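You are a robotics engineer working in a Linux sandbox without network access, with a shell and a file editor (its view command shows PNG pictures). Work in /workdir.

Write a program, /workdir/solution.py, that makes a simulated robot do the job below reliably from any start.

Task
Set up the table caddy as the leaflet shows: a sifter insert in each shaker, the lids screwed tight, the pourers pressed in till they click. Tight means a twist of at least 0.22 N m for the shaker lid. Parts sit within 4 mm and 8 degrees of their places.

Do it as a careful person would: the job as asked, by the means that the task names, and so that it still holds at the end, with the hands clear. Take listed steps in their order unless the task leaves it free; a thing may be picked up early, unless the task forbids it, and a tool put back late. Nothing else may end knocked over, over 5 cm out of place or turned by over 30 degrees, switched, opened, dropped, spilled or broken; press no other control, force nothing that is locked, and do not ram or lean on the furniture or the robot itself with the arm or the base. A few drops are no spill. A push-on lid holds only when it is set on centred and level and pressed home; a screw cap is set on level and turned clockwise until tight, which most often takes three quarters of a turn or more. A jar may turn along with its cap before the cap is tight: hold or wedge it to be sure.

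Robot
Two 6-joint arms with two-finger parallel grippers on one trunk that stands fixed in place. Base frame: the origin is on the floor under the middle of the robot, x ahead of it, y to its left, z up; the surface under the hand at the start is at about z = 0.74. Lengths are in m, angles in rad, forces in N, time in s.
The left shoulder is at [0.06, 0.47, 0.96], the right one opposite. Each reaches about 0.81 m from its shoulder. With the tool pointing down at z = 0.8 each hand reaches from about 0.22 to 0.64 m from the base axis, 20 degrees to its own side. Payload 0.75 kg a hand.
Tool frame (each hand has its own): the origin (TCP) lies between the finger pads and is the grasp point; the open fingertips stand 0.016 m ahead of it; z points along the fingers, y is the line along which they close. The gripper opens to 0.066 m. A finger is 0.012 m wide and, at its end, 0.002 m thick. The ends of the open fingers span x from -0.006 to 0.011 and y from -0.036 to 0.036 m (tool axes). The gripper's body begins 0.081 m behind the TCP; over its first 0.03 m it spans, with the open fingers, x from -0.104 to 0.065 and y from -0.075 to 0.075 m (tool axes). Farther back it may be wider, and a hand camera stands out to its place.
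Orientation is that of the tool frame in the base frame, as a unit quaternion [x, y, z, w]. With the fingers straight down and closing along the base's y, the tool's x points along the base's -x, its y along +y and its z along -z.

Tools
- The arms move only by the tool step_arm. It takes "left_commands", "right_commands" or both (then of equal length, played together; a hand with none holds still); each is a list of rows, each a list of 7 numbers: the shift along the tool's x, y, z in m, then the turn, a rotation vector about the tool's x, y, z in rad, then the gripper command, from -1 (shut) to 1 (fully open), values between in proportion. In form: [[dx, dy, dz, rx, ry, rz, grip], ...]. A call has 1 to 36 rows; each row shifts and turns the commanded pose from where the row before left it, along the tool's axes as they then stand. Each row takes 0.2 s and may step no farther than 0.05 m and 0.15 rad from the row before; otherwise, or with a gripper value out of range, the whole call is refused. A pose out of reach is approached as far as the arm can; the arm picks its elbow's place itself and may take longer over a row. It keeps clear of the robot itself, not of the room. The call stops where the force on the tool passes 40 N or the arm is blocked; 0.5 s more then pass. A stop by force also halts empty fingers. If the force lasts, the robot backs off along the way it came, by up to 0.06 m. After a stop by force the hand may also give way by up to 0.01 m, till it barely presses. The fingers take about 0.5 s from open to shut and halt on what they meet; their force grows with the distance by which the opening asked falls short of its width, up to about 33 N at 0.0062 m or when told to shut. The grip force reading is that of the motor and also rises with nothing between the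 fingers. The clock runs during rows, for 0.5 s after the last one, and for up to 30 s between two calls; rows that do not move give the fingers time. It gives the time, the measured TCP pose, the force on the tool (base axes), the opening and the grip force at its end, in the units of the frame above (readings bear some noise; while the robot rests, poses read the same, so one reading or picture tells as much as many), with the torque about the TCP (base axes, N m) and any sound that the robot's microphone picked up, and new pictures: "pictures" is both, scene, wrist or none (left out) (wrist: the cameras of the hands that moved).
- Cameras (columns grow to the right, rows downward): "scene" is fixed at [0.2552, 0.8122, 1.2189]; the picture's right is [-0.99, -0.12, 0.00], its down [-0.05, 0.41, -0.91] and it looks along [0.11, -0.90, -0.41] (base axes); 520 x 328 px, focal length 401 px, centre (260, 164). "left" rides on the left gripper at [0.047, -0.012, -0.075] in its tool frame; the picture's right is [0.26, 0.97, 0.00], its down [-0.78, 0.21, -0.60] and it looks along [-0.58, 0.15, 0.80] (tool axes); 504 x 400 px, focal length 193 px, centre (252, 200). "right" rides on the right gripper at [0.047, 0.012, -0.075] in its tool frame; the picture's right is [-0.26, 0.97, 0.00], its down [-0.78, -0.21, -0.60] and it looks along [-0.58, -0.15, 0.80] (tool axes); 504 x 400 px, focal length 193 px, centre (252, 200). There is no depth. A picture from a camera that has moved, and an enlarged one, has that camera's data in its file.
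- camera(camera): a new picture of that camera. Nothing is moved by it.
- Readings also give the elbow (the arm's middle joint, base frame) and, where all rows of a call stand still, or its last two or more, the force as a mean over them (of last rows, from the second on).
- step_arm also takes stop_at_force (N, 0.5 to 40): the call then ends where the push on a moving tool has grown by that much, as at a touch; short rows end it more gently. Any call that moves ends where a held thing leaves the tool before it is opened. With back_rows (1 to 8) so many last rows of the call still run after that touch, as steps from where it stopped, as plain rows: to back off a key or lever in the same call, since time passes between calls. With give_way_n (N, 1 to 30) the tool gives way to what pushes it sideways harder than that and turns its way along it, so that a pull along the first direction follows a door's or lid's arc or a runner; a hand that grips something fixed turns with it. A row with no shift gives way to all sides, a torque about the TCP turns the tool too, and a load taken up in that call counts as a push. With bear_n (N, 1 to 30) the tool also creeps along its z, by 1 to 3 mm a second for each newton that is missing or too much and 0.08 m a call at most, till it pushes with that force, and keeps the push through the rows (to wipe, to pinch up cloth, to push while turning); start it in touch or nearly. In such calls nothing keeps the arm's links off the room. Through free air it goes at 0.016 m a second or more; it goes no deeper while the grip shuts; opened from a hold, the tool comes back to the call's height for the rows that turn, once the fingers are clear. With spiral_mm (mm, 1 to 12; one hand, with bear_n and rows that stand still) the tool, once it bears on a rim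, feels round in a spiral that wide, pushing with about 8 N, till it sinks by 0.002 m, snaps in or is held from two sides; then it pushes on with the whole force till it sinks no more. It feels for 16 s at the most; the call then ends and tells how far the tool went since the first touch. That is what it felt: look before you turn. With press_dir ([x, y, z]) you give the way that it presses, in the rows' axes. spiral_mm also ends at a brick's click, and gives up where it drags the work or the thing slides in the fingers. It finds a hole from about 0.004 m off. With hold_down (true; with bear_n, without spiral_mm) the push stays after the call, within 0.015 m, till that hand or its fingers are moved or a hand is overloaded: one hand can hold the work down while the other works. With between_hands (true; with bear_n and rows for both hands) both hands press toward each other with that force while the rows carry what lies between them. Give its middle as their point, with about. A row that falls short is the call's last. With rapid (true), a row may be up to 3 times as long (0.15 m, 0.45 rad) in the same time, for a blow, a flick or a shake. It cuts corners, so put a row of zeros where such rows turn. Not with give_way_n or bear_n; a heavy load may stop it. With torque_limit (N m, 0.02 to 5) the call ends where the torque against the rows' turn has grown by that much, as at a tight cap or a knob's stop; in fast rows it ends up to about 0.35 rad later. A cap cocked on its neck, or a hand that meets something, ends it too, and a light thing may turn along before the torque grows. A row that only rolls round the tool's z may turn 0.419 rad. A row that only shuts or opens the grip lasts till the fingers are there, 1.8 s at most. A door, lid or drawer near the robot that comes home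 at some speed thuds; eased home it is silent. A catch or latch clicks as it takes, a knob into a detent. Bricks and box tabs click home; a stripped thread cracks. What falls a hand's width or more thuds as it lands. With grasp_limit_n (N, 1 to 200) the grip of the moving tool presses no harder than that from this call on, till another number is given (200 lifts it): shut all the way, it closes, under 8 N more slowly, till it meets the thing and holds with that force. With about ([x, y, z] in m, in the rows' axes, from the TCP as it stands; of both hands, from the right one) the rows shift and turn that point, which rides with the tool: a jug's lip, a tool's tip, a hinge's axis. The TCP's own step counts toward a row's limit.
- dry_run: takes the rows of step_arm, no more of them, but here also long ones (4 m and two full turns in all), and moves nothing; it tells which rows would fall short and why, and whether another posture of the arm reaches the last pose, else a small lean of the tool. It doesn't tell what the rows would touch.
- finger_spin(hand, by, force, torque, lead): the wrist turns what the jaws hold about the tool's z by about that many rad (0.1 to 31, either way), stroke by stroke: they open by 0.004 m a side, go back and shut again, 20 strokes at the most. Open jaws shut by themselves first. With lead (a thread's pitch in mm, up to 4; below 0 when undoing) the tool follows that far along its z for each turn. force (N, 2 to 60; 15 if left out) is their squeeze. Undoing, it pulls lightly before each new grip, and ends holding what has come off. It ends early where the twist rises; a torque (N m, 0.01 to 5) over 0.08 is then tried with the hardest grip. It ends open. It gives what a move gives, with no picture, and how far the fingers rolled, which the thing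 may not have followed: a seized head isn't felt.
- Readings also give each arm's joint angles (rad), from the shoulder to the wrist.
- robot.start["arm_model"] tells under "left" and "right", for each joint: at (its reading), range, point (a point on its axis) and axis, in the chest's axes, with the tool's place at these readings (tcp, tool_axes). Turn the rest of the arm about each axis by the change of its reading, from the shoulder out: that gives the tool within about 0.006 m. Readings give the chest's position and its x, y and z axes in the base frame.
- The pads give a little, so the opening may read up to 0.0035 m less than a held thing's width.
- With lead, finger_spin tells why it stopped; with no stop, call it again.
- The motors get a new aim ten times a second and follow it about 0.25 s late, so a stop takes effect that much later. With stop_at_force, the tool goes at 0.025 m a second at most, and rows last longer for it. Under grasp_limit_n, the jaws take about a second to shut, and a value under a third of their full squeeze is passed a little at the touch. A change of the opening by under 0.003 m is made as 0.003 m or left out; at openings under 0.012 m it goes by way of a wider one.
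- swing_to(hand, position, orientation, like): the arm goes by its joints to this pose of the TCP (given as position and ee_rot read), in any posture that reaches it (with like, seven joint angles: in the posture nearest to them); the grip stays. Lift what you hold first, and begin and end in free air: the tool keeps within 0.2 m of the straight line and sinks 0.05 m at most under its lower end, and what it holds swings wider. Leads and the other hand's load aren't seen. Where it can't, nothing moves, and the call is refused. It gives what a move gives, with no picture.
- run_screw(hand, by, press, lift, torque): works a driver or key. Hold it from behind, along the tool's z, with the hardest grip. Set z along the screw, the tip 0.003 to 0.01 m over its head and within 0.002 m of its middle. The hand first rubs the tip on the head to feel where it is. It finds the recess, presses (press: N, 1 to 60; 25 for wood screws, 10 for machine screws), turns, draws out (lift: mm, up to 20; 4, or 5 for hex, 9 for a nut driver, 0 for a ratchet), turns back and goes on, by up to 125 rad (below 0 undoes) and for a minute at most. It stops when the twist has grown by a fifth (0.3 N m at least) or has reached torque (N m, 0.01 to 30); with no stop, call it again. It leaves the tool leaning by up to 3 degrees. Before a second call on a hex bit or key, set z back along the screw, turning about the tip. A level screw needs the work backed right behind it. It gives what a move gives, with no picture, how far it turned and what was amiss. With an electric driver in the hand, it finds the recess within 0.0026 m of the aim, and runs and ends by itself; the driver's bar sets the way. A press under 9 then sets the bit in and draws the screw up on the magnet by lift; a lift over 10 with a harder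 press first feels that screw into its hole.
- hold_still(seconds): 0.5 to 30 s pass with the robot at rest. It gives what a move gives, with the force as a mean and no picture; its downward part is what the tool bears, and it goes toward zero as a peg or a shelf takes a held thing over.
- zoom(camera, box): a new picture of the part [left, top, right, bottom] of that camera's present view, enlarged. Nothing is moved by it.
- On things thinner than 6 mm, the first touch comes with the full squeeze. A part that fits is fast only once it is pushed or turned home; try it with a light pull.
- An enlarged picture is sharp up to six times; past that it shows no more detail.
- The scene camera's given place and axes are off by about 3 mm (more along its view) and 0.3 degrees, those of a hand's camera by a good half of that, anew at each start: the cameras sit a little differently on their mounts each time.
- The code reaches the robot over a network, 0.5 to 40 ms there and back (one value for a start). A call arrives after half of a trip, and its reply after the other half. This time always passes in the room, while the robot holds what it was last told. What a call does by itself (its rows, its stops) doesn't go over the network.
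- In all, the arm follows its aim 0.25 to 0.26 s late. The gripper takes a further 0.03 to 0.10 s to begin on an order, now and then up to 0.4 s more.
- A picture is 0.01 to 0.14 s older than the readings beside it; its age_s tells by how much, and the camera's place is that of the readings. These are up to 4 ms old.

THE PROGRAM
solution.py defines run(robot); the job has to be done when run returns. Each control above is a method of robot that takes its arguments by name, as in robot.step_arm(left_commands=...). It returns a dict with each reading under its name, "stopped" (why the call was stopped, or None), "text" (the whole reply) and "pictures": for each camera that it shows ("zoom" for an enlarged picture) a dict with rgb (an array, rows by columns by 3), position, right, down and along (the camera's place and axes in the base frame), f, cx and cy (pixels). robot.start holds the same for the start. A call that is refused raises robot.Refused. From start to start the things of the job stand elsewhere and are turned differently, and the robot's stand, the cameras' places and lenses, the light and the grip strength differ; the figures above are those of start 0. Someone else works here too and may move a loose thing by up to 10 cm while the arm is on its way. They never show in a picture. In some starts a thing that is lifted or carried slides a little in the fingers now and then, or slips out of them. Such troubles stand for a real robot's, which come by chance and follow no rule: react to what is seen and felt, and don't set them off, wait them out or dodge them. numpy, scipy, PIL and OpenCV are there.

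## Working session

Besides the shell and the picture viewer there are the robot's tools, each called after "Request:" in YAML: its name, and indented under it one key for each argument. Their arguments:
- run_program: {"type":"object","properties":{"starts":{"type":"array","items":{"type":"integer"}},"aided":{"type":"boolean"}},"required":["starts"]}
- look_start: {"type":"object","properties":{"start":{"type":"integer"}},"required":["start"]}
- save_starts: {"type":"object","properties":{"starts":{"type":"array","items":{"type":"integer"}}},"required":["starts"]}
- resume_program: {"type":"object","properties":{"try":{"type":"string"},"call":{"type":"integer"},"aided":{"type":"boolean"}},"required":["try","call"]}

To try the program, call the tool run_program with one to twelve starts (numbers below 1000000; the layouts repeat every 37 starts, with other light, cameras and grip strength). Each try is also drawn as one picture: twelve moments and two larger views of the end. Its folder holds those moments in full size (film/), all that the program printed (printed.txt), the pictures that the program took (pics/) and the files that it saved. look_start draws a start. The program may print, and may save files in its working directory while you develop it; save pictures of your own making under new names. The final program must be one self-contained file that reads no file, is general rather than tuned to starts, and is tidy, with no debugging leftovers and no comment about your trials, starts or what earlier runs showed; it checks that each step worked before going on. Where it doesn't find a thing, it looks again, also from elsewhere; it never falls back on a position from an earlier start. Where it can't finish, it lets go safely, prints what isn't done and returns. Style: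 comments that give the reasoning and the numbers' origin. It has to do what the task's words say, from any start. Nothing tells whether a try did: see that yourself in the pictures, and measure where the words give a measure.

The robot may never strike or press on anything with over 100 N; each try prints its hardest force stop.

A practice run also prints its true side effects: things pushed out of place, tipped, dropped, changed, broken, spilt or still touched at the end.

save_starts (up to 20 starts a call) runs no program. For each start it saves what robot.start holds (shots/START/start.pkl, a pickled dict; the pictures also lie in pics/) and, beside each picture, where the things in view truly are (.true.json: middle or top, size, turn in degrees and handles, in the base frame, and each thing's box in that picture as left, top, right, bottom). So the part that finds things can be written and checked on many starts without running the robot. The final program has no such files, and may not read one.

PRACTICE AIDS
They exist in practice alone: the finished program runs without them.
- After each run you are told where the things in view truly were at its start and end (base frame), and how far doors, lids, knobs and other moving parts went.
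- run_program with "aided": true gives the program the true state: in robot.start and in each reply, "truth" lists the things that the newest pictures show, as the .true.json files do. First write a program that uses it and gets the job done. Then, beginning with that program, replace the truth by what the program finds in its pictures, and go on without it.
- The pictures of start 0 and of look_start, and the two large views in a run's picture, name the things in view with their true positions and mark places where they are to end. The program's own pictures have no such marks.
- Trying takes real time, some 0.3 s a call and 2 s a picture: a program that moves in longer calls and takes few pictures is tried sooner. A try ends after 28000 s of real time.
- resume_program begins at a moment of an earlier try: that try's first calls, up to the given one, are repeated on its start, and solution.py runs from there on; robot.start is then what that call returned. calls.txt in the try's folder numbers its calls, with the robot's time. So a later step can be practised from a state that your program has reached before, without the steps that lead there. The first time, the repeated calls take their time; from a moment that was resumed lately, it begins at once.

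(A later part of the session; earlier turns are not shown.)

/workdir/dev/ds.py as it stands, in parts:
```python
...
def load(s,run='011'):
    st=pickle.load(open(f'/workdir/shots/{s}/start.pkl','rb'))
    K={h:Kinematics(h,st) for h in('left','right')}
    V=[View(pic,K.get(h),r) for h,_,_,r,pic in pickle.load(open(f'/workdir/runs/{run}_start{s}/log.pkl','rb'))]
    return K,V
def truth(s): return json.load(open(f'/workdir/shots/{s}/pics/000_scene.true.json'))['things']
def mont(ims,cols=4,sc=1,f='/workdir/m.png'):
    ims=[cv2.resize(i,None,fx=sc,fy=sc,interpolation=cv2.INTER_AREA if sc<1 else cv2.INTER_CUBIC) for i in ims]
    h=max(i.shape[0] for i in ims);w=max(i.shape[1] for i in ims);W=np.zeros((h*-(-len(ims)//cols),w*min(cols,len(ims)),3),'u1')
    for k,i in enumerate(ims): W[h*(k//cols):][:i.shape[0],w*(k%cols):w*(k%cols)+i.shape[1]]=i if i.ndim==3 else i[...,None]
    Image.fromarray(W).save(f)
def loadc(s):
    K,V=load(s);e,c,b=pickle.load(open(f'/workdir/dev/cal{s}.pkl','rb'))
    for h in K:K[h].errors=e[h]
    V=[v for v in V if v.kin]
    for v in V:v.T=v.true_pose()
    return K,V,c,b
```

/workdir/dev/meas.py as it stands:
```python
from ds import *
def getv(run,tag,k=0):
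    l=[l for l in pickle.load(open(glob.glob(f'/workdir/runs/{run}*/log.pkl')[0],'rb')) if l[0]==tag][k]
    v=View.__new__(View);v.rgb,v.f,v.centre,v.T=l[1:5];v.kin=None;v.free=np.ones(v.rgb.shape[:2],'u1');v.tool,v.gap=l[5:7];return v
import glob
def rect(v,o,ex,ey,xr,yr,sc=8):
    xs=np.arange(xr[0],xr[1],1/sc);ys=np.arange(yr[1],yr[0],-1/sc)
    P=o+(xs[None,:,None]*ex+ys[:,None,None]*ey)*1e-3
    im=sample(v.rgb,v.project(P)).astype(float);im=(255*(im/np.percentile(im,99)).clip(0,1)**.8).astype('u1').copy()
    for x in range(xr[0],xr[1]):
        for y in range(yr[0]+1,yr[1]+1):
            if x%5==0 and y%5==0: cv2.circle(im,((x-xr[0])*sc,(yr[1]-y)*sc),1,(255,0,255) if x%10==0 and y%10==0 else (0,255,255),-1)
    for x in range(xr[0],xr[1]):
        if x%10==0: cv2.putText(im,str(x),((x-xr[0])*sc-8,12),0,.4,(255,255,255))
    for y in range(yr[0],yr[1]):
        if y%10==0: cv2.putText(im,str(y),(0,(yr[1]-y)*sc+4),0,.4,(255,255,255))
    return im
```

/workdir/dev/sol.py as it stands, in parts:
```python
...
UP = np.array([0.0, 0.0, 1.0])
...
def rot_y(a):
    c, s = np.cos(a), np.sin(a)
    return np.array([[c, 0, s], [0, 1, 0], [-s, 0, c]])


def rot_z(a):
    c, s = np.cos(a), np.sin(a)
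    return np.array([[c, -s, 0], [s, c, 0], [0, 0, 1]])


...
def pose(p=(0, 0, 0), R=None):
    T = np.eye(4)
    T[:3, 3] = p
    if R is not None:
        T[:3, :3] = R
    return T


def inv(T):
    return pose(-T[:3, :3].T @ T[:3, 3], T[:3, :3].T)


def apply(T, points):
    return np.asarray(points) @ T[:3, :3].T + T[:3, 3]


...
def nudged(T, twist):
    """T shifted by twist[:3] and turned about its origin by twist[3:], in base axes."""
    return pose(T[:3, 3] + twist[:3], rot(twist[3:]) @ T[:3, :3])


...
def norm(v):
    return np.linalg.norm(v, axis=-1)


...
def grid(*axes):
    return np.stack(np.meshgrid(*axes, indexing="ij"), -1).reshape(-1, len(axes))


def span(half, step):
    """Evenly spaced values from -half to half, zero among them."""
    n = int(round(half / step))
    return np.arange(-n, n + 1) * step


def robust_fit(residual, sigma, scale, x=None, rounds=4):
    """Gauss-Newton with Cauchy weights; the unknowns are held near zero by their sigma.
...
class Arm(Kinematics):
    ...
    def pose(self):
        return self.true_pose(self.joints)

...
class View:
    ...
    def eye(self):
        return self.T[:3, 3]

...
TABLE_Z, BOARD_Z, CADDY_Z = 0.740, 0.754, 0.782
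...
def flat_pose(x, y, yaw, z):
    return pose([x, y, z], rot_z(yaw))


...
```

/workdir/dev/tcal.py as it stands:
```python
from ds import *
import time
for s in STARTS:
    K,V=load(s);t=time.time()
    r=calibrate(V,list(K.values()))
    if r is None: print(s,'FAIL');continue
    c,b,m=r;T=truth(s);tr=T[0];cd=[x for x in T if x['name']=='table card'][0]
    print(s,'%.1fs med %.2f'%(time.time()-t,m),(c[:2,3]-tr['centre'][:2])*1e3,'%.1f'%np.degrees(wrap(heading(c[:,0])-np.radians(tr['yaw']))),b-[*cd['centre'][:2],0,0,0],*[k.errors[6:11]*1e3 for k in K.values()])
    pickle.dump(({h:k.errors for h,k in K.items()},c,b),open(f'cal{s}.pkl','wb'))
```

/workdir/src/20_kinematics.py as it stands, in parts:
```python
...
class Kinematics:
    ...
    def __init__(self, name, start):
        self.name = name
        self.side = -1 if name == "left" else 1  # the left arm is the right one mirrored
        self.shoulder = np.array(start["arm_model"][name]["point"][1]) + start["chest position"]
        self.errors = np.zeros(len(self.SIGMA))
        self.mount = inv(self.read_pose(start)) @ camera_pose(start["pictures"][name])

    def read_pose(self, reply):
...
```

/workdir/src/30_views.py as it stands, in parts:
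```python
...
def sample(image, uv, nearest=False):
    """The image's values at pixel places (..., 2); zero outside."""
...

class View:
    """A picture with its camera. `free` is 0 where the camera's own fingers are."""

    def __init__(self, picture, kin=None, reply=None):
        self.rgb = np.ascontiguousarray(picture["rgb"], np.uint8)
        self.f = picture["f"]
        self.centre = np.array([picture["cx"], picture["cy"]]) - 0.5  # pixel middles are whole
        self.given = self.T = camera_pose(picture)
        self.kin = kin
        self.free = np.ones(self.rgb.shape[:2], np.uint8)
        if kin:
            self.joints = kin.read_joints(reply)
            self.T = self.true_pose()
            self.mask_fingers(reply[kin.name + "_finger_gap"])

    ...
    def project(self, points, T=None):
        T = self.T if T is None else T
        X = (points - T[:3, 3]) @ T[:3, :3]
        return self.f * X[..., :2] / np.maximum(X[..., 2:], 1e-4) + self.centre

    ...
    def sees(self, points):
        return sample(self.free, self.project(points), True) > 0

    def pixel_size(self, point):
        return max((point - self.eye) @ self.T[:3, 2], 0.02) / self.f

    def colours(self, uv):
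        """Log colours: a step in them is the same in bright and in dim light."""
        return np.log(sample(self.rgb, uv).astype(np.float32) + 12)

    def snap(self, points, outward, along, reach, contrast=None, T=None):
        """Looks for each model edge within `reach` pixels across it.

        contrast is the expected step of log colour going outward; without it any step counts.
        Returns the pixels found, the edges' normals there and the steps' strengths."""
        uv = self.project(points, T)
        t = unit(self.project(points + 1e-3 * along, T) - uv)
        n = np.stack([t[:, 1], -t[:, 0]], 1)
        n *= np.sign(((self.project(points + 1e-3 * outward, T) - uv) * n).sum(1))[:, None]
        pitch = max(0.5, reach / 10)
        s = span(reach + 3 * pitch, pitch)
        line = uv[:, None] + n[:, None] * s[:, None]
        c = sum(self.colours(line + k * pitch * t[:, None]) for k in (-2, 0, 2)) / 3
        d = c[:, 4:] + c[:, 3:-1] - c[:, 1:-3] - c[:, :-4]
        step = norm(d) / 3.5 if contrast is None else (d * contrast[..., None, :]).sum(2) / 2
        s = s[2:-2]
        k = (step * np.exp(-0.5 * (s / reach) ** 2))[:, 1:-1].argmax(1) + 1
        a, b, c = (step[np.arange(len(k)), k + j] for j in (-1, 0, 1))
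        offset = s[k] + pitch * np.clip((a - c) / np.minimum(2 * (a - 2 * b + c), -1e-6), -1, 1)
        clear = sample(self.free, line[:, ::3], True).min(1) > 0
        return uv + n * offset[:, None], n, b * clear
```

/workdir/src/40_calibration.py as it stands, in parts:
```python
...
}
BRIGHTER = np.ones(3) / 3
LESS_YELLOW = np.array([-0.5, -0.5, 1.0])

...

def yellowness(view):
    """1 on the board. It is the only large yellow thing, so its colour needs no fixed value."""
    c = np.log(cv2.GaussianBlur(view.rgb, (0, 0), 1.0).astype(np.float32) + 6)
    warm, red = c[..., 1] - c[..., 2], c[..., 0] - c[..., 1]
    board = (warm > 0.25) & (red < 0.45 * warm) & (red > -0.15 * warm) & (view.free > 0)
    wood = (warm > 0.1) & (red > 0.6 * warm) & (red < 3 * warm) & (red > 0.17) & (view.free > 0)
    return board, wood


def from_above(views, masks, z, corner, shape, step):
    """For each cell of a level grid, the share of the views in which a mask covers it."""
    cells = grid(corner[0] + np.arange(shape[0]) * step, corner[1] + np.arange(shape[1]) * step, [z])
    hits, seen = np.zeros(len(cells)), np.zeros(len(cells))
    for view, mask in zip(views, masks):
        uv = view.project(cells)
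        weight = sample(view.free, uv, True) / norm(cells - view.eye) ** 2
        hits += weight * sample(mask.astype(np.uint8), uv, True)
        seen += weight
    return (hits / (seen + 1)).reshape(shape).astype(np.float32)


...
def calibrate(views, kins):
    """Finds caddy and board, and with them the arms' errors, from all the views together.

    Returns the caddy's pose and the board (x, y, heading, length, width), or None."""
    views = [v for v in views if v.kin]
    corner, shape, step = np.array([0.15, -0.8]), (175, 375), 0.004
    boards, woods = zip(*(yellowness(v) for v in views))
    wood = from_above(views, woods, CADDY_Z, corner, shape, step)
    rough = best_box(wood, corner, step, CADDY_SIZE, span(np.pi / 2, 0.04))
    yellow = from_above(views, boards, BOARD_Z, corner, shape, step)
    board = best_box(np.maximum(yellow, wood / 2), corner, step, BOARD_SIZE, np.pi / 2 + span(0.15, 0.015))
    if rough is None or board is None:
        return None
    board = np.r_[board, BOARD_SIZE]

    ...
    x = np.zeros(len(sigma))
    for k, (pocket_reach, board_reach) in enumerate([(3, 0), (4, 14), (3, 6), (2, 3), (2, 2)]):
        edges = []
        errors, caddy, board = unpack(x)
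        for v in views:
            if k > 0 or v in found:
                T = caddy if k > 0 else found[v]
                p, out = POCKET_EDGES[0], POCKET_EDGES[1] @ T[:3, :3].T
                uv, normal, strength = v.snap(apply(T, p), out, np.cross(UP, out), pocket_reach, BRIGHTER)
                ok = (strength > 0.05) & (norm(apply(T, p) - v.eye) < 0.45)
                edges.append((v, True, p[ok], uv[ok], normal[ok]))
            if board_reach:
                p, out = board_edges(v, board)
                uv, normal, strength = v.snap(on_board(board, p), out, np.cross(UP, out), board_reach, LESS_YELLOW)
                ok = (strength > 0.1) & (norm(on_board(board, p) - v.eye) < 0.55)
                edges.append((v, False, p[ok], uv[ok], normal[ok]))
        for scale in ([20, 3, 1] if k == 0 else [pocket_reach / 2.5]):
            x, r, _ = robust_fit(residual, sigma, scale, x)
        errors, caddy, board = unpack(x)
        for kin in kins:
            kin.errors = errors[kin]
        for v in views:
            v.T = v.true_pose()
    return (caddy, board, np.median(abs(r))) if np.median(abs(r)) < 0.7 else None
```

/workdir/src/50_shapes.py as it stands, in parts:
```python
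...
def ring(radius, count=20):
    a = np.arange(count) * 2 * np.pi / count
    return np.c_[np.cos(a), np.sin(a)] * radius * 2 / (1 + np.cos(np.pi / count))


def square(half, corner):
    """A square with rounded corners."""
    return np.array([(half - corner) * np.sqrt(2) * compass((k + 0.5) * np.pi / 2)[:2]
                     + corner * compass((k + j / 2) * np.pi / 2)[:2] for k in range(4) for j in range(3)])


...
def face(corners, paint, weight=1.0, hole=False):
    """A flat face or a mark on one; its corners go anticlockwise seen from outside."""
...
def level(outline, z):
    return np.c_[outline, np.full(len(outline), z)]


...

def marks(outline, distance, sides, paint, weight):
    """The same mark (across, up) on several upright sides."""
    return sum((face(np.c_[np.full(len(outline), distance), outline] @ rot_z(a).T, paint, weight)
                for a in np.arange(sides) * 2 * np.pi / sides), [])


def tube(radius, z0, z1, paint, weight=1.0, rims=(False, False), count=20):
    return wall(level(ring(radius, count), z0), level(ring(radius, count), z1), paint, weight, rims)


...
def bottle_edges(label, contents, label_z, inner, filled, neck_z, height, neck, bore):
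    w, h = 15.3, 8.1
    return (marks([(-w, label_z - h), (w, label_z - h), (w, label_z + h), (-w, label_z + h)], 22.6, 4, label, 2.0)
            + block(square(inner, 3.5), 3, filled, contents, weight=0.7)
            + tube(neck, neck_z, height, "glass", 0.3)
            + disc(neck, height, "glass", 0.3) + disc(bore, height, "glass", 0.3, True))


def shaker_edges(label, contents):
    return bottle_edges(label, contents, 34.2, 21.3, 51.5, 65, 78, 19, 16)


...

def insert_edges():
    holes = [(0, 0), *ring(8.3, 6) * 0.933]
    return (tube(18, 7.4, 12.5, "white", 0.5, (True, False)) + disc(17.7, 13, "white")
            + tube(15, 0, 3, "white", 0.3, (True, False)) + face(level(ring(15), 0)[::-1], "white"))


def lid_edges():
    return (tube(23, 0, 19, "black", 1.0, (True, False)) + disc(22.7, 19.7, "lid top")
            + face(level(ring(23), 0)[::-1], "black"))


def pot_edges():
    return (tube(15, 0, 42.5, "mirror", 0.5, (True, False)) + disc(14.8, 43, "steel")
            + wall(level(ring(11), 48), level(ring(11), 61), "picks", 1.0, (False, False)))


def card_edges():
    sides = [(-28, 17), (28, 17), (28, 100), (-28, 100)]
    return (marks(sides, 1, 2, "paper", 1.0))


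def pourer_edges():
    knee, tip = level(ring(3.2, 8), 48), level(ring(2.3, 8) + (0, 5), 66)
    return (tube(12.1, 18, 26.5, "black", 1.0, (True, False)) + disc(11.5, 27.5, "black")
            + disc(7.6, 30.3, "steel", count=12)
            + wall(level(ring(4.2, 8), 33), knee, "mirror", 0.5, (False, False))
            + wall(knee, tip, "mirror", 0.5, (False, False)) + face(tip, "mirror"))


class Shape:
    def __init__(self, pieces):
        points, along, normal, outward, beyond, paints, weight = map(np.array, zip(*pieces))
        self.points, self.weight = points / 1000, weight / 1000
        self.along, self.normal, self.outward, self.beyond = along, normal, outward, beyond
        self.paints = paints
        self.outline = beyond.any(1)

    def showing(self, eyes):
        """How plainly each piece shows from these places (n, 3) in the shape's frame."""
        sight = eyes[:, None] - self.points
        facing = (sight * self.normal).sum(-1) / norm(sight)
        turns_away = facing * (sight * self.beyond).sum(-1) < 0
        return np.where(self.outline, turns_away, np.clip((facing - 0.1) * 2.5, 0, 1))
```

View /workdir/m.png

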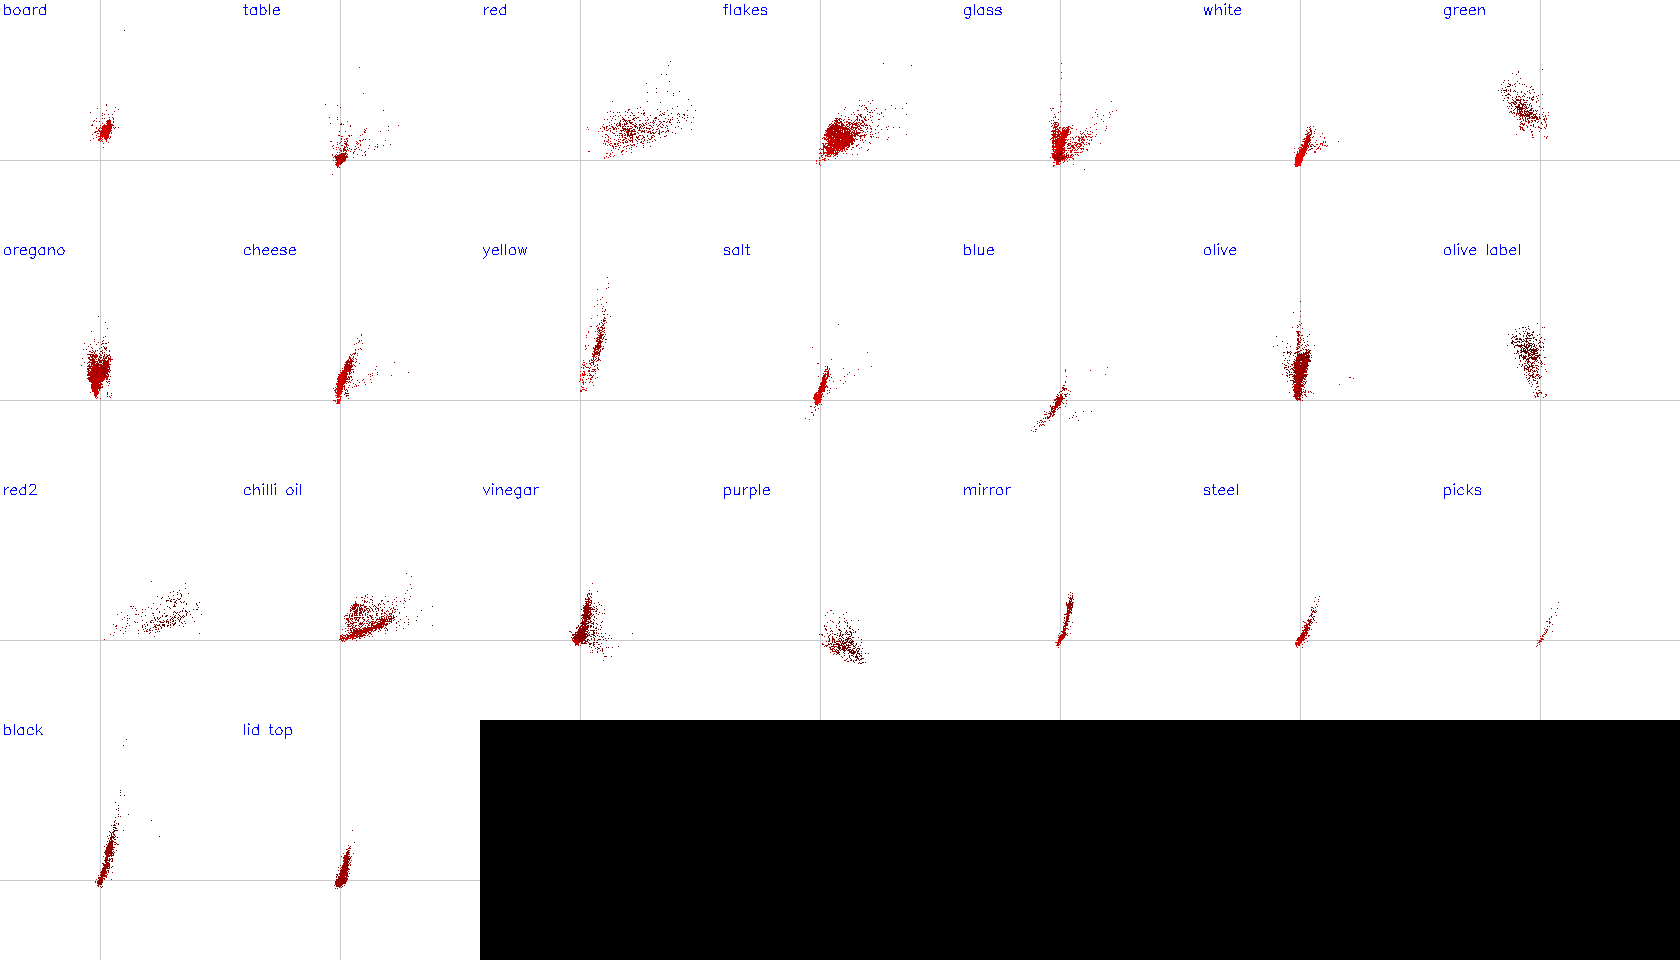

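```bash
cd /workdir; python3 - <<'F'
s=open('src/30_views.py').read()
s=s.replace('''class View:
''','''def tones(rgb):
    """Red over green, green over blue and lightness, all as logarithms: a surface keeps the
    first two, and a step keeps all three, in bright and in dim light."""
    c = np.log(rgb.astype(np.float32) + 8)
    return c @ np.array([[1, 0, 1 / 3], [-1, 1, 1 / 3], [0, -1, 1 / 3]], np.float32)


def colour_cast(pictures):
    """Most of the room is grey, so the commonest colour in a camera's pictures is its cast."""
    c = np.vstack([tones(cv2.blur(rgb, (5, 5))[::4, ::4]).reshape(-1, 3) for rgb in pictures])
    c = c[(c[:, 2] > 4.2) & (c[:, 2] < 5.4), :2]
    cast = np.median(c, 0)
    for _ in range(5):
        cast = c[norm(c - cast) < 0.08].mean(0)
    return np.r_[cast, 0].astype(np.float32)


class View:
''')
s=s.replace('''    def colours(self, uv):
        """Log colours: a step in them is the same in bright and in dim light."""
        return np.log(sample(self.rgb, uv).astype(np.float32) + 12)
''','''    def colours(self, uv):
        return tones(sample(self.rgb, uv)) - self.kin.cast
''')
s=s.replace("step = norm(d) / 3.5 if contrast is None","step = norm(d) / 2 if contrast is None")
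s=s.replace("self.rgb = np.ascontiguousarray(picture[\"rgb\"], np.uint8)","self.rgb = cv2.GaussianBlur(np.asarray(picture[\"rgb\"], np.uint8), (0, 0), 0.6)  # less grain")
open('src/30_views.py','w').write(s)
s=open('src/20_kinematics.py').read()
s=s.replace("        self.errors = np.zeros(len(self.SIGMA))\n","        self.errors = np.zeros(len(self.SIGMA))\n        self.cast = np.zeros(3, np.float32)  # its camera's colour cast\n")
open('src/20_kinematics.py','w').write(s)
s=open('src/40_calibration.py').read()
s=s.replace("BRIGHTER = np.ones(3) / 3\nLESS_YELLOW = np.array([-0.5, -0.5, 1.0])","BRIGHTER = np.array([0.0, 0.0, 1.0])\nLESS_YELLOW = np.array([-0.5, -1.0, 0.0])")
i=s.index('def yellowness');j=s.index('def from_above')
s=s[:i]+'''def board_and_wood(view):
    """Masks of the board's yellow, about (0.07, 0.30) in `tones`, and the caddy's red brown."""
    c = tones(cv2.GaussianBlur(view.rgb, (0, 0), 0.8)) - view.kin.cast
    red, warm = c[..., 0], c[..., 1]
    board = (warm > 0.17) & (red < 0.45 * warm) & (red > -0.1 * warm)
    wood = (warm > 0.08) & (red > 0.6 * warm) & (red < 3 * warm) & (red > 0.14)
    return board, wood


'''+s[j:]
s=s.replace("    views = [v for v in views if v.kin]\n","    for kin in kins:\n        kin.cast = colour_cast([v.rgb for v in views if v.kin is kin])\n")
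s=s.replace("yellowness(v)","board_and_wood(v)")
open('src/40_calibration.py','w').write(s)

s=open('src/50_shapes.py').read()
i=s.index('class Shape:')
s=s[:i]+'''# Each paint as close pictures show it: its hue in degrees (the heading of the first two
# `tones`), the least and the most saturation, and whether it is darker (-1) or lighter (1)
# than what lies beside it. Glare pales a colour and the board tinges it, but the hue stays.
PAINTS = {
    "red": (24, 0.33, 3, -1), "flakes": (42, 0.15, 3, 0), "red oil": (22, 0.12, 3, 0),
    "green": (106, 0.3, 3, -1), "oregano": (101, 0.12, 3, 0), "olive": (97, 0.1, 3, 0),
    "yellow": (73, 0.4, 3, -1), "cheese": (80, 0.06, 0.5, 0),
    "blue": (228, 0.0, 3, -1), "salt": (76, -0.15, 0.17, 0),
    "purple": (-10, 0.12, 3, -1), "vinegar": (55, -0.1, 0.3, -1),
    "white": (76, -0.15, 0.16, 1), "black": (76, -0.15, 0.6, -1), "lid top": (76, -0.15, 0.17, 0),
    "steel": (76, -0.15, 0.2, 1), "mirror": (70, -0.15, 0.7, 0), "picks": (58, 0.05, 0.7, 0),
    "paper": (60, -0.15, 0.25, 0), "glass": (90, -0.3, 0.6, 0), "hollow": (42, 0.05, 3, -1),
}


def likeness(colours, hue, least, most):
    """From 0 to 1: how well colours match a paint."""
    c, s = np.cos(hue), np.sin(hue)
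    along = colours[..., 0] * c + colours[..., 1] * s
    across = (colours[..., 1] * c - colours[..., 0] * s) / (0.035 + 0.16 * abs(along))
    return np.clip(np.minimum(along - least, most - along) * 10 + 0.5, 0, 1) * np.exp(-0.5 * across ** 2)


class Shape:
    def __init__(self, pieces):
        points, along, normal, outward, beyond, paints, weight = zip(*pieces)
        self.along, self.normal, self.outward, self.beyond = np.float32([along, normal, outward, beyond])
        self.points, self.weight = np.float32(points) / 1000, np.float32(weight) / 1000
        self.paints = np.array(paints)
        hue, self.least, self.most, self.tone = np.float32([PAINTS[p] for p in paints]).T
        self.hue = np.radians(hue)
        self.outline = self.beyond.any(1)
        self.middle = (self.points.min(0) + self.points.max(0)) / 2

    def showing(self, eyes):
        """How plainly each piece shows from these places (n, 3) in the shape's frame."""
        facing = eyes @ self.normal.T - (self.points * self.normal).sum(1)
        turns_away = facing * (eyes @ self.beyond.T - (self.points * self.beyond).sum(1)) < 0
        facing /= norm(eyes - self.middle)[:, None]
        return np.where(self.outline, turns_away, np.clip((facing - 0.1) * 2.5, 0, 1))

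    def evidence(self, view, poses, straddle):
        """For each pose, the summed match of the pieces that show, and their summed weight.

        A piece matches where its paint lies `straddle` m inside it and another colour outside."""
        local = np.float32(inv(view.T) @ poses)
        R, t = local[:, :3, :3], local[:, :3, 3]
        weight = self.showing(-np.einsum("kji,kj->ki", R, t)) * self.weight
        k, n = np.nonzero(weight)
        sides = []
        for s in (-straddle, straddle):
            X = (R @ (self.points + np.float32(s) * self.outward).T + t[..., None])[k, :, n]
            sides.append(X[:, :2] * (np.float32(view.f) / np.maximum(X[:, 2:], 1e-4)) + np.float32(view.centre))
        weight = weight[k, n] * sample(view.free, sides[0], True) * sample(view.free, sides[1], True)
        inside, outside = map(view.colours, sides)
        step, tone = inside - outside, self.tone[n]
        contrast = np.hypot(step[:, 0], step[:, 1]) + np.where(tone, tone * step[:, 2], abs(step[:, 2]))
        match = likeness(inside, self.hue[n], self.least[n], self.most[n]) * np.clip(contrast * 4 - 0.15, 0, 1)
        return np.bincount(k, weight * match, len(poses)), np.bincount(k, weight, len(poses))

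    def match(self, views, poses, straddle):
        """From 0 to 1: how well the views show this shape at each pose. Sharp views count most."""
        middles = poses[:, :3, :3] @ self.middle + poses[:, :3, 3]
        sharp = np.array([v.sees(middles) * (v.f / norm(middles - v.eye)) ** 2 for v in views])
        sharp /= sharp.max(0) + 1e-9
        good, seen = np.zeros(len(poses)), np.full(len(poses), 0.05 * self.weight.sum())
        for view, w in zip(views, sharp):
            used = np.nonzero(w > 0.2)[0]
            for k in range(0, len(used), 2000):
                some = used[k:k + 2000]
                a, b = self.evidence(view, poses[some], straddle)
                good[some] += w[some] * a
                seen[some] += w[some] * b
        return good / seen

    def fit(self, views, T, sigma, reaches=(0.003, 0.002, 0.001)):
        """Moves a pose till the shape's edges lie on the pictures'. sigma tells how far it may
        shift and turn (base axes, about its middle); reaches, how far to look in each round."""
        about = pose(self.middle)
        x, first = np.zeros(6), T @ about

        def residual(x):
            T = nudged(first, x) @ inv(about)
            return np.concatenate([((v.project(apply(T, p)) - uv) * normal).sum(1) * size
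                                   for v, p, uv, normal, size in edges])

        for reach in reaches:
            edges, R = [], T[:3, :3].T
            for v in views:
                size = v.pixel_size(apply(T, self.middle))
                n = (self.showing(apply(inv(T), v.eye)[None])[0] > 0.3) & v.sees(apply(T, self.points))
                if reach > 0.0015:
                    n &= self.paints != "glass"  # too faint to be told from other edges nearby
                if n.any():
                    uv, normal, strength = v.snap(apply(T, self.points[n]), self.outward[n] @ R,
                                                  self.along[n] @ R, max(reach / size, 1.5), self.tone[n])
                    ok = strength > 0.04
                    edges.append((v, self.points[n][ok], uv[ok], normal[ok], size))
            if edges:
                x = robust_fit(residual, sigma, reach / 2, x)[0]
                T = nudged(first, x) @ inv(about)
        return T
'''
s=s.replace('''    holes = [(0, 0), *ring(8.3, 6) * 0.933]
''','')
open('src/50_shapes.py','w').write(s)

s=open('src/30_views.py').read()
s=s.replace("reach, contrast=None, T=None):","reach, tone=0, towards=None):")
s=s.replace('''        contrast is the expected step of log colour going outward; without it any step counts.
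''','''        tone tells whether its inside is darker (-1) or lighter (1); or `towards` is the way
        that the colour steps going outward. With neither, any step counts.
''')
s=s.replace("self.project(points, T)\n        t =","self.project(points)\n        t =").replace("1e-3 * along, T)","1e-3 * along)").replace("1e-3 * outward, T)","1e-3 * outward)")
s=s.replace("        step = norm(d) / 2 if contrast is None else (d * contrast[..., None, :]).sum(2) / 2\n",
"""        if towards is None:
            tone = np.reshape(tone, (-1, 1))
            step = (norm(d[..., :2]) + np.where(tone, -tone * d[..., 2], abs(d[..., 2]))) / 2
        else:
            step = d @ towards / 2
""")
open('src/30_views.py','w').write(s)
s=open('src/40_calibration.py').read()
s=s.replace("pocket_reach, BRIGHTER)","pocket_reach, towards=BRIGHTER)").replace("board_reach, LESS_YELLOW)","board_reach, towards=LESS_YELLOW)")
open('src/40_calibration.py','w').write(s)
s=open('dev/ds.py').read()
s=s.replace("    return K,V\n","    return K,[v for v in V if v.kin]\n").replace("    for h in K:K[h].errors=e[h]\n","    for h in K:K[h].errors=e[h];K[h].cast=colour_cast([v.rgb for v in V if v.kin is K[h]])\n")
open('dev/ds.py','w').write(s)
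s=open('dev/tcal.py').read()
s=s.replace("*[k.errors[6:11]*1e3 for k in K.values()]","*[k.cast[:2] for k in K.values()]")
open('dev/tcal.py','w').write(s)
F
cd dev; python3 tcal.py
```

```text
1 4.9s med 0.38 [-2.599 -1.681] 0.1 [-0.011  0.328  1.568  0.88   0.319] [0.091 0.056] [0.053 0.044]
2 6.4s med 0.40 [12.128  2.791] 0.2 [0.005 0.332 1.575 0.882 0.321] [0.044 0.039] [0.024 0.048]
4 6.6s med 0.21 [ 2.178 -1.075] -0.1 [-0.006  0.329  1.569  0.881  0.32 ] [0.055 0.067] [0.054 0.069]
6 7.0s med 0.20 [ 2.611 -3.829] -1.1 [-0.006  0.327  1.562  0.881  0.32 ] [0.031 0.063] [0.033 0.061]
7 7.3s med 0.34 [-0.516 -1.794] -0.1 [-0.008  0.329  1.571  0.881  0.318] [0.006 0.004] [0.013 0.028]
8 7.2s med 0.26 [-2.848 -1.906] -0.5 [-0.011  0.328  1.57   0.879  0.319] [0.036 0.009] [ 0.007 -0.002]
9 7.4s med 0.23 [ 0.684 -2.93 ] -0.4 [-0.007  0.326  1.564  0.881  0.32 ] [0.022 0.026] [0.058 0.044]
11 6.5s med 0.26 [4.212 1.496] -0.2 [-0.003  0.33   1.572  0.883  0.32 ] [0.059 0.098] [0.074 0.115]
27 7.0s med 0.23 [10.036 -0.792] -0.2 [0.003 0.329 1.567 0.878 0.319] [0.041 0.057] [0.087 0.092]
28 7.0s med 0.24 [-0.003  0.372] -0.1 [-0.007  0.329  1.569  0.879  0.319] [0.002 0.015] [0.094 0.07 ]
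31 6.7s med 0.22 [ 3.663 -2.599] -0.6 [-0.004  0.326  1.561  0.881  0.319] [-0.006  0.01 ] [0.063 0.047]
35 7.1s med 0.22 [4.03  4.168] 0.6 [-0.003  0.333  1.582  0.879  0.319] [0.031 0.047] [0.004 0.037]
```

```bash
cd /workdir; python3 - <<'F'
s=open('src/50_shapes.py').read()
s=s.replace('''    sides = [(-28, 17), (28, 17), (28, 100), (-28, 100)]
    return (marks(sides, 1, 2, "paper", 1.0))
''','''    sheet, band = ([(-28, z0), (28, z0), (28, z1), (-28, z1)] for z0, z1 in [(0, 100), (90.5, 95.5)])
    return marks(sheet, 1, 2, "paper", 1.0) + marks(band, 1, 2, "red", 1.0)
''')
open('src/50_shapes.py','w').write(s)
F
cd dev; cat > t2.py <<'F'
from fitshape import *
c=pickle.load(open('state5.pkl','rb'))[1];off=np.r_[c[:2,3]-[.475,-.12],0]
v=getv('016','cardback');u=getv('016','tray')
mont([rect(v,off+[.453,-.45,.758],np.array([0,1,0]),UP,(-40,40),(-5,105),4),rect(u,off+[.42,-.40,.758],np.array([0,-1,0]),np.array([1,0,0]),(-120,120),(-90,90),3)],2)
F
python3 t2.py
```

```text
(no output)
```

View /workdir/m.png

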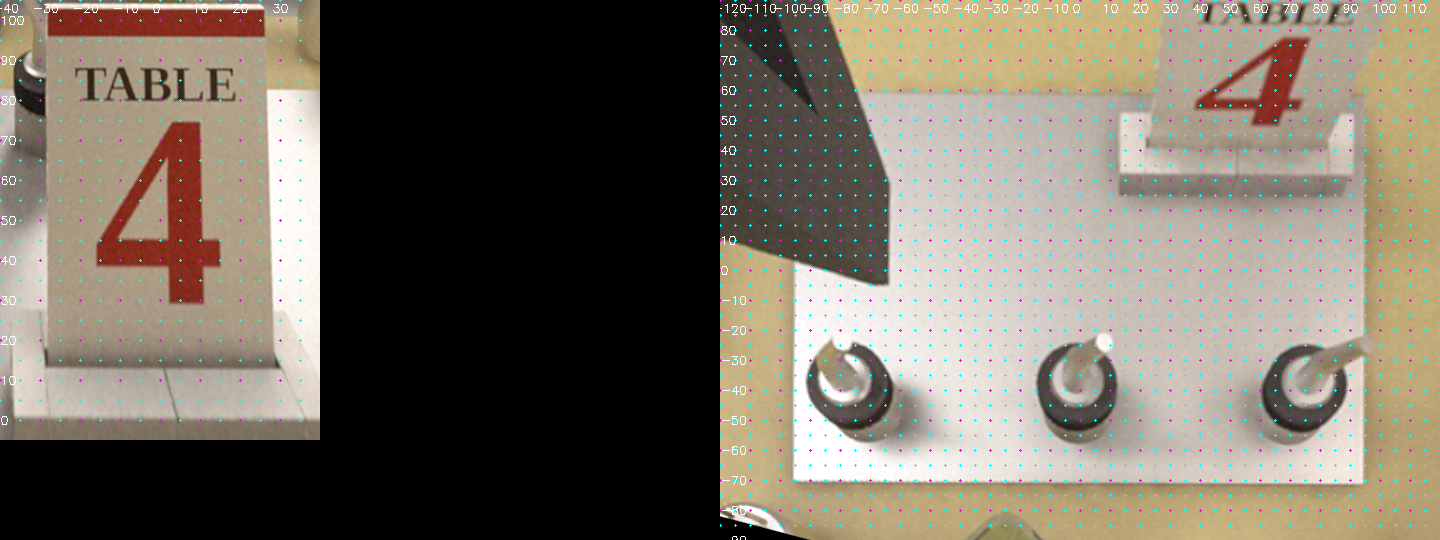

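```bash
cd /workdir; python3 - <<'F'
s=open('src/50_shapes.py').read()
s=s.replace('''    sheet, band = ([(-28, z0), (28, z0), (28, z1), (-28, z1)] for z0, z1 in [(0, 100), (90.5, 95.5)])
    return marks(sheet, 1, 2, "paper", 1.0) + marks(band, 1, 2, "red", 1.0)
''','''    """The sheet, its red band, and the stem and the bar of its number."""
    return (marks(-28, 28, 0, 100, 1, 2, "paper", 0.5) + marks(-28, 28, 93.2, 100, 1, 2, "red", 1.0)
            + marks(3.5, 11.5, 44, 72, 1, 2, "red", 1.0) + marks(-15.5, 15.5, 36.5, 43, 1, 2, "red", 1.0))
''')
i=s.index('def marks(');j=s.index('def tube(')
s=s[:i]+'''def marks(left, right, low, high, distance, sides, paint, weight):
    """The same oblong mark on several upright sides, the first of them facing along y."""
    corners = np.array([[distance, left, low], [distance, right, low], [distance, right, high], [distance, left, high]])
    return sum((face(corners @ rot_z(np.pi / 2 + 2 * np.pi * k / sides).T, paint, weight) for k in range(sides)), [])


'''+s[j:]
s=s.replace('''    w, h = 15.3, 8.1
    return (marks([(-w, label_z - h), (w, label_z - h), (w, label_z + h), (-w, label_z + h)], 22.6, 4, label, 2.0)''','''    return (marks(-15.3, 15.3, label_z - 8.1, label_z + 8.1, 22.6, 4, label, 2.0)''')
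open('src/50_shapes.py','w').write(s)
F
cat > src/55_kinds.py <<'F'
# ---------------------------------------------------------------- the kinds of parts

def tilted(angle, count):
    """Tipped by an angle towards each of several headings."""
    return [rot_z(a) @ rot_y(angle) for a in np.arange(count) * 2 * np.pi / count]


def turned(period, count):
    return [rot_z(a) for a in np.arange(count) * period / count]


class Kind:
    """solids: (outline, from, to) in mm, which together hold the part.
    period: the turn about z after which it is the same again; 0 for a round part.
    key: a paint that few other things have. stances: the ways it may stand or lie."""

    def __init__(self, name, edges, solids, period, key, stances):
        self.name, self.shape, self.period, self.key, self.stances = name, Shape(edges), period, key, stances
        self.solids = [np.vstack([level(outline, z0), level(outline, z1)]) / 1000 for outline, z0, z1 in solids]
        self.hull = np.vstack(self.solids)
        self.height = self.hull[:, 2].max()
        self.middle = UP * self.height / 2
        self.radius = norm(self.hull - self.middle).max()


BODY = square(22.5, 4)
BOTTLE_STANCES = [turned(np.pi / 2, 6), tilted(np.pi / 2, 24)]


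def shaker(name, label, contents):
    return Kind(name, bottle_edges(label, contents, 34.2, 21.3, 51.5, 65, 78, 19, 16),
                [(BODY, 0, 60), (ring(19, 12), 60, 78)], np.pi / 2, label, BOTTLE_STANCES)


def cruet(name, label, contents):
    return Kind(name, bottle_edges(label, contents, 63, 20.6, 79, 106, 122, 12.2, 8.7),
                [(BODY, 0, 90), (ring(19, 12), 90, 100), (ring(12.2, 12), 100, 122)], np.pi / 2, label, BOTTLE_STANCES)


SHAKERS = [shaker("chilli flakes", "red", "flakes"), shaker("oregano", "green", "oregano"),
           shaker("cheese", "yellow", "cheese"), shaker("salt", "blue", "salt")]
CRUETS = [cruet("olive oil", "green", "olive"), cruet("chilli oil", "red", "red oil"),
          cruet("vinegar", "purple", "vinegar")]
INSERT = Kind("insert", insert_edges(), [(ring(15, 12), 0, 7.4), (ring(18, 12), 7.4, 13)], 0, None,
              [[np.eye(3)], tilted(0.8, 8)])
LID = Kind("lid", lid_edges(), [(ring(23, 12), 0, 20)], 0, None, [[np.eye(3)], tilted(0.53, 8)])
POT = Kind("toothpicks", pot_edges(), [(ring(15, 12), 0, 44), (ring(12, 12), 44, 62)], 0, None,
           [[np.eye(3)], tilted(0.55, 8), tilted(np.pi / 2, 18)])
CARD = Kind("card", card_edges(), [(np.array([(28, 1), (-28, 1), (-28, -1), (28, -1)]), 0, 100)], np.pi, "red",
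            [turned(np.pi, 18)])
POURER = Kind("pourer", pourer_edges(), [(ring(8.5, 12), 0, 18), (ring(12.1, 12), 18, 30), (ring(5, 8) + (0, 2), 30, 66)],
              2 * np.pi, None, [[np.eye(3)]])
WANTED = {**dict.fromkeys(SHAKERS + CRUETS, 1), CARD: 1, POURER: 3, INSERT: 4, LID: 4, POT: 1}
F
python3 - <<'F'
s=open('/workdir/src/50_shapes.py').read()
i=s.index('def shaker_edges');j=s.index('def insert_edges')
open('/workdir/src/50_shapes.py','w').write(s[:i]+s[j:])
F
cat > src/60_finding.py <<'F'
# ---------------------------------------------------------------- finding the parts
TRAY_Z = 0.758


def past_edge(board, points):
    """How far points lie outside the board; below zero on it."""
    local = (points[..., :2] - board[:2]) @ rot_z(board[2])[:2, :2]
    return (abs(local) - board[3:] / 2).max(-1)


def resting(kind, R, places):
    """Poses with the part's middle over these places (x, y, level), its lowest point on the level."""
    poses = np.tile(pose(R=R), (len(places), 1, 1))
    poses[:, :3, 3] = places - np.r_[(R @ kind.middle)[:2], (kind.hull @ R[2]).min()]
    return poses


def places_to_try(kind, views, board, step):
    """Places on the board and on the table round it. Where a kind has a key paint, only those
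    in whose neighbourhood the views show most of it."""
    cells = grid(span(board[3] / 2 + 0.19, step), np.arange(-board[4] / 2 - 0.07, board[4] / 2 + 0.23, step), [0])
    cells = apply(flat_pose(*board[:3], 0), cells * [1, -np.sign(np.sin(board[2])), 1])
    if kind.key:
        hue, least, most, _ = PAINTS[kind.key]
        middles, votes, seen = cells + UP * (BOARD_Z + 0.8 * kind.middle[2]), 0, 1e-9
        for v in views:
            c = tones(cv2.pyrDown(v.rgb)) - v.kin.cast
            like = likeness(c, np.float32(np.radians(hue)), least, most) * v.free[::2, ::2]
            n = int(0.12 * v.f) | 1  # about a bottle's width, from a survey's distance
            patch = np.minimum(cv2.blur(like, (n, n)), 0.04)
            weight = v.sees(middles) * (v.f / norm(middles - v.eye)) ** 2
            votes, seen = votes + weight * sample(patch, v.project(middles) / 2), seen + weight
        cells = cells[np.argsort(-votes / (seen + 0.1 * seen.mean()))[:int(0.06 / step ** 2)]]
    out = past_edge(board, cells)
    if kind in (CARD, POURER):
        return cells[out < 0] + UP * TRAY_Z
    return np.vstack([cells[out < 0.005] + UP * BOARD_Z, cells[out > -0.01] + UP * TABLE_Z])


def polish(kind, views, T, far, turn, step):
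    """The best pose on a fine grid near T, then fitted to the edges; and its match."""
    tries = grid(span(far, step), span(far, step), span(turn, 0.08) if turn else [0])
    middle = apply(T, kind.middle)
    poses = np.tile(T, (len(tries), 1, 1))
    for yaw in np.unique(tries[:, 2]):
        poses[tries[:, 2] == yaw] = pose(middle, rot_z(yaw)) @ pose(-middle) @ T
    poses[:, :2, 3] += tries[:, :2]
    T = poses[kind.shape.match(views, poses, 1.3 * step).argmax()]
    tilt = 0.01 if T[2, 2] > 0.99 else 0.08
    T = kind.shape.fit(views, T, [0.004, 0.004, 0.002, tilt, tilt, 0.06 if turn else 1e-4])
    return kind.shape.match(views, T[None], 0.002)[0], T


def sightings(kind, stance, views, places, count):
    """The best few places for one stance, as (match, pose)."""
    poses = np.vstack([resting(kind, R, places) for R in stance])
    scores = kind.shape.match(views, poses, 0.004)
    middles = poses[:, :3, :3] @ kind.middle + poses[:, :3, 3]
    found = []
    for _ in range(count):
        k = scores.argmax()
        near = sorted((v for v in views if v.sees(middles[k])), key=lambda v: norm(v.eye - middles[k]) / v.f)
        if scores[k] > 0.1:
            found.append(polish(kind, near[:8], poses[k], 0.005, 0.16 if len(stance) > 1 else 0, 0.0025) + (scores[k],))
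        scores[norm(middles - middles[k]) < 0.025] = 0
    return found
F
cat > dev/t4.py <<'F'
from ds import *
import time
NAMES={'chilli flakes':'chilli flakes shaker','oregano':'oregano','cheese':'cheese','salt':'salt','olive oil':'olive','chilli oil':'chilli oil','vinegar':'vinegar','insert':'insert','lid':'lid','toothpicks':'pot','card':'card','pourer':'pourer'}
for s in map(int,sys.argv[1:]):
    K,V,c,b=loadc(s);TR=truth(s);off=np.r_[c[:2,3]-TR[0]['centre'][:2],0];print('---',s)
    for kind,n in WANTED.items():
        t=time.time();pl=places_to_try(kind,V,b,.007);F=[]
        for i,stance in enumerate(kind.stances): F+=[(*f,i) for f in sightings(kind,stance,V,pl,n+2)]
        F.sort(key=lambda f:-f[0]);tr=[np.array(x['centre'])+off for x in TR if NAMES[kind.name] in x['name']]
        def d(T):
            e=min([norm(apply(T,kind.middle)-p) for p in tr]+[9])*1e3
            return '*%d'%e if e<25 else '(%.2f,%.2f)'%tuple(T[:2,3])
        print(kind.name[:10],'%.1fs'%(time.time()-t),*['%d/%d:%d%s'%(f[0]*100,f[2]*100,f[3],d(f[1])) for f in F[:n+3]])
F
cd dev; python3 t4.py 4 8
```

```text
--- 4
chilli fla 8.1s 51/48:0*1 28/30:0(0.43,-0.13) 28/24:1(0.67,-0.24) 25/29:0(0.43,0.10)
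oregano 6.7s 53/47:0*1 28/35:1(0.53,0.17) 23/25:0*20 22/29:0(0.54,-0.43)
cheese 6.5s 48/40:0*1 23/26:1*21 22/29:0(0.54,-0.43) 18/28:0(0.50,0.35)
salt 9.9s 49/48:0*1 18/21:0(0.39,-0.22) 15/20:1*20 15/21:1*22
olive oil 7.3s 47/48:0*1 23/29:0(0.54,0.17) 22/32:1(0.54,0.12) 20/24:0(0.56,0.19)
chilli oil 9.6s 46/40:1*2 22/26:1(0.72,-0.23) 18/21:1(0.57,0.38) 15/19:0(0.54,0.29)
vinegar 7.5s 32/36:0*1 21/22:1(0.57,0.65) 14/21:1(0.68,0.53) 13/20:0(0.58,0.58)
card 2.3s 14/16:0(0.53,0.30) 12/18:0(0.53,0.28) 10/14:0(0.55,0.28)
pourer 0.7s 60/56:0(0.38,-0.30) 58/60:0(0.38,-0.23) 55/54:0(0.38,-0.37) 29/40:0(0.54,0.20) 25/38:0(0.53,-0.18)
insert 10.3s 73/80:0*2 71/62:1*2 70/69:1*4 69/80:0*2 64/61:0*1 55/58:1*4 55/59:1*4
lid 8.7s 84/88:0*1 84/76:0*1 81/73:0(0.29,0.40) 76/81:0(0.39,0.24) 73/63:1*3 71/45:0(0.29,0.40) 70/62:1*1
toothpicks 31.4s 51/56:1*6 51/61:0*1 43/49:2(0.50,0.34) 42/54:2(0.40,0.15)
--- 8
chilli fla 7.2s 36/48:0*2 24/28:0(0.45,-0.13) 20/27:0(0.39,-0.15) 17/26:1*24
oregano 6.5s 52/54:0*2 21/32:1*20 20/26:1*21 18/24:1(0.60,0.17)
cheese 6.4s 52/51:0*1 18/21:1(0.39,0.22) 17/23:0(0.54,-0.45) 16/22:1(0.43,0.25)
salt 7.8s 21/25:1(0.42,-0.31) 21/31:0(0.42,-0.25) 21/28:0(0.42,-0.27) 20/26:1(0.63,0.27)
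olive oil 7.5s 46/37:0*1 24/27:0(0.58,0.17) 22/31:1(0.63,0.17) 17/27:1(0.62,0.13)
chilli oil 7.3s 24/29:1*3 16/19:0(0.45,-0.13) 15/21:0(0.44,-0.51) 14/21:1(0.44,-0.57)
vinegar 5.5s 27/24:0*1 15/25:1(0.61,0.55) 14/25:1(0.60,0.58) 14/23:1(0.61,0.64)
card 2.1s 13/16:0(0.47,-0.34) 8/13:0(0.43,-0.46) 6/13:0(0.57,0.30)
pourer 0.6s 70/59:0(0.42,-0.23) 66/63:0(0.42,-0.30) 61/55:0(0.42,-0.37) 34/41:0(0.51,-0.38) 32/39:0(0.41,-0.22)
insert 10.5s 85/85:0*3 81/68:1*4 81/69:1*3 79/76:0*3 78/69:0*3 76/73:0*3 75/65:1*2
lid 9.1s 86/87:0*1 83/89:0*1 80/89:0(0.36,0.37) 74/73:0(0.65,0.28) 73/64:1*2 69/65:1*1 67/69:1(0.65,0.28)
toothpicks 32.4s 41/55:2(0.36,0.15) 38/54:2(0.38,0.26) 37/56:2(0.38,0.38) 35/42:1(0.52,0.31)
```

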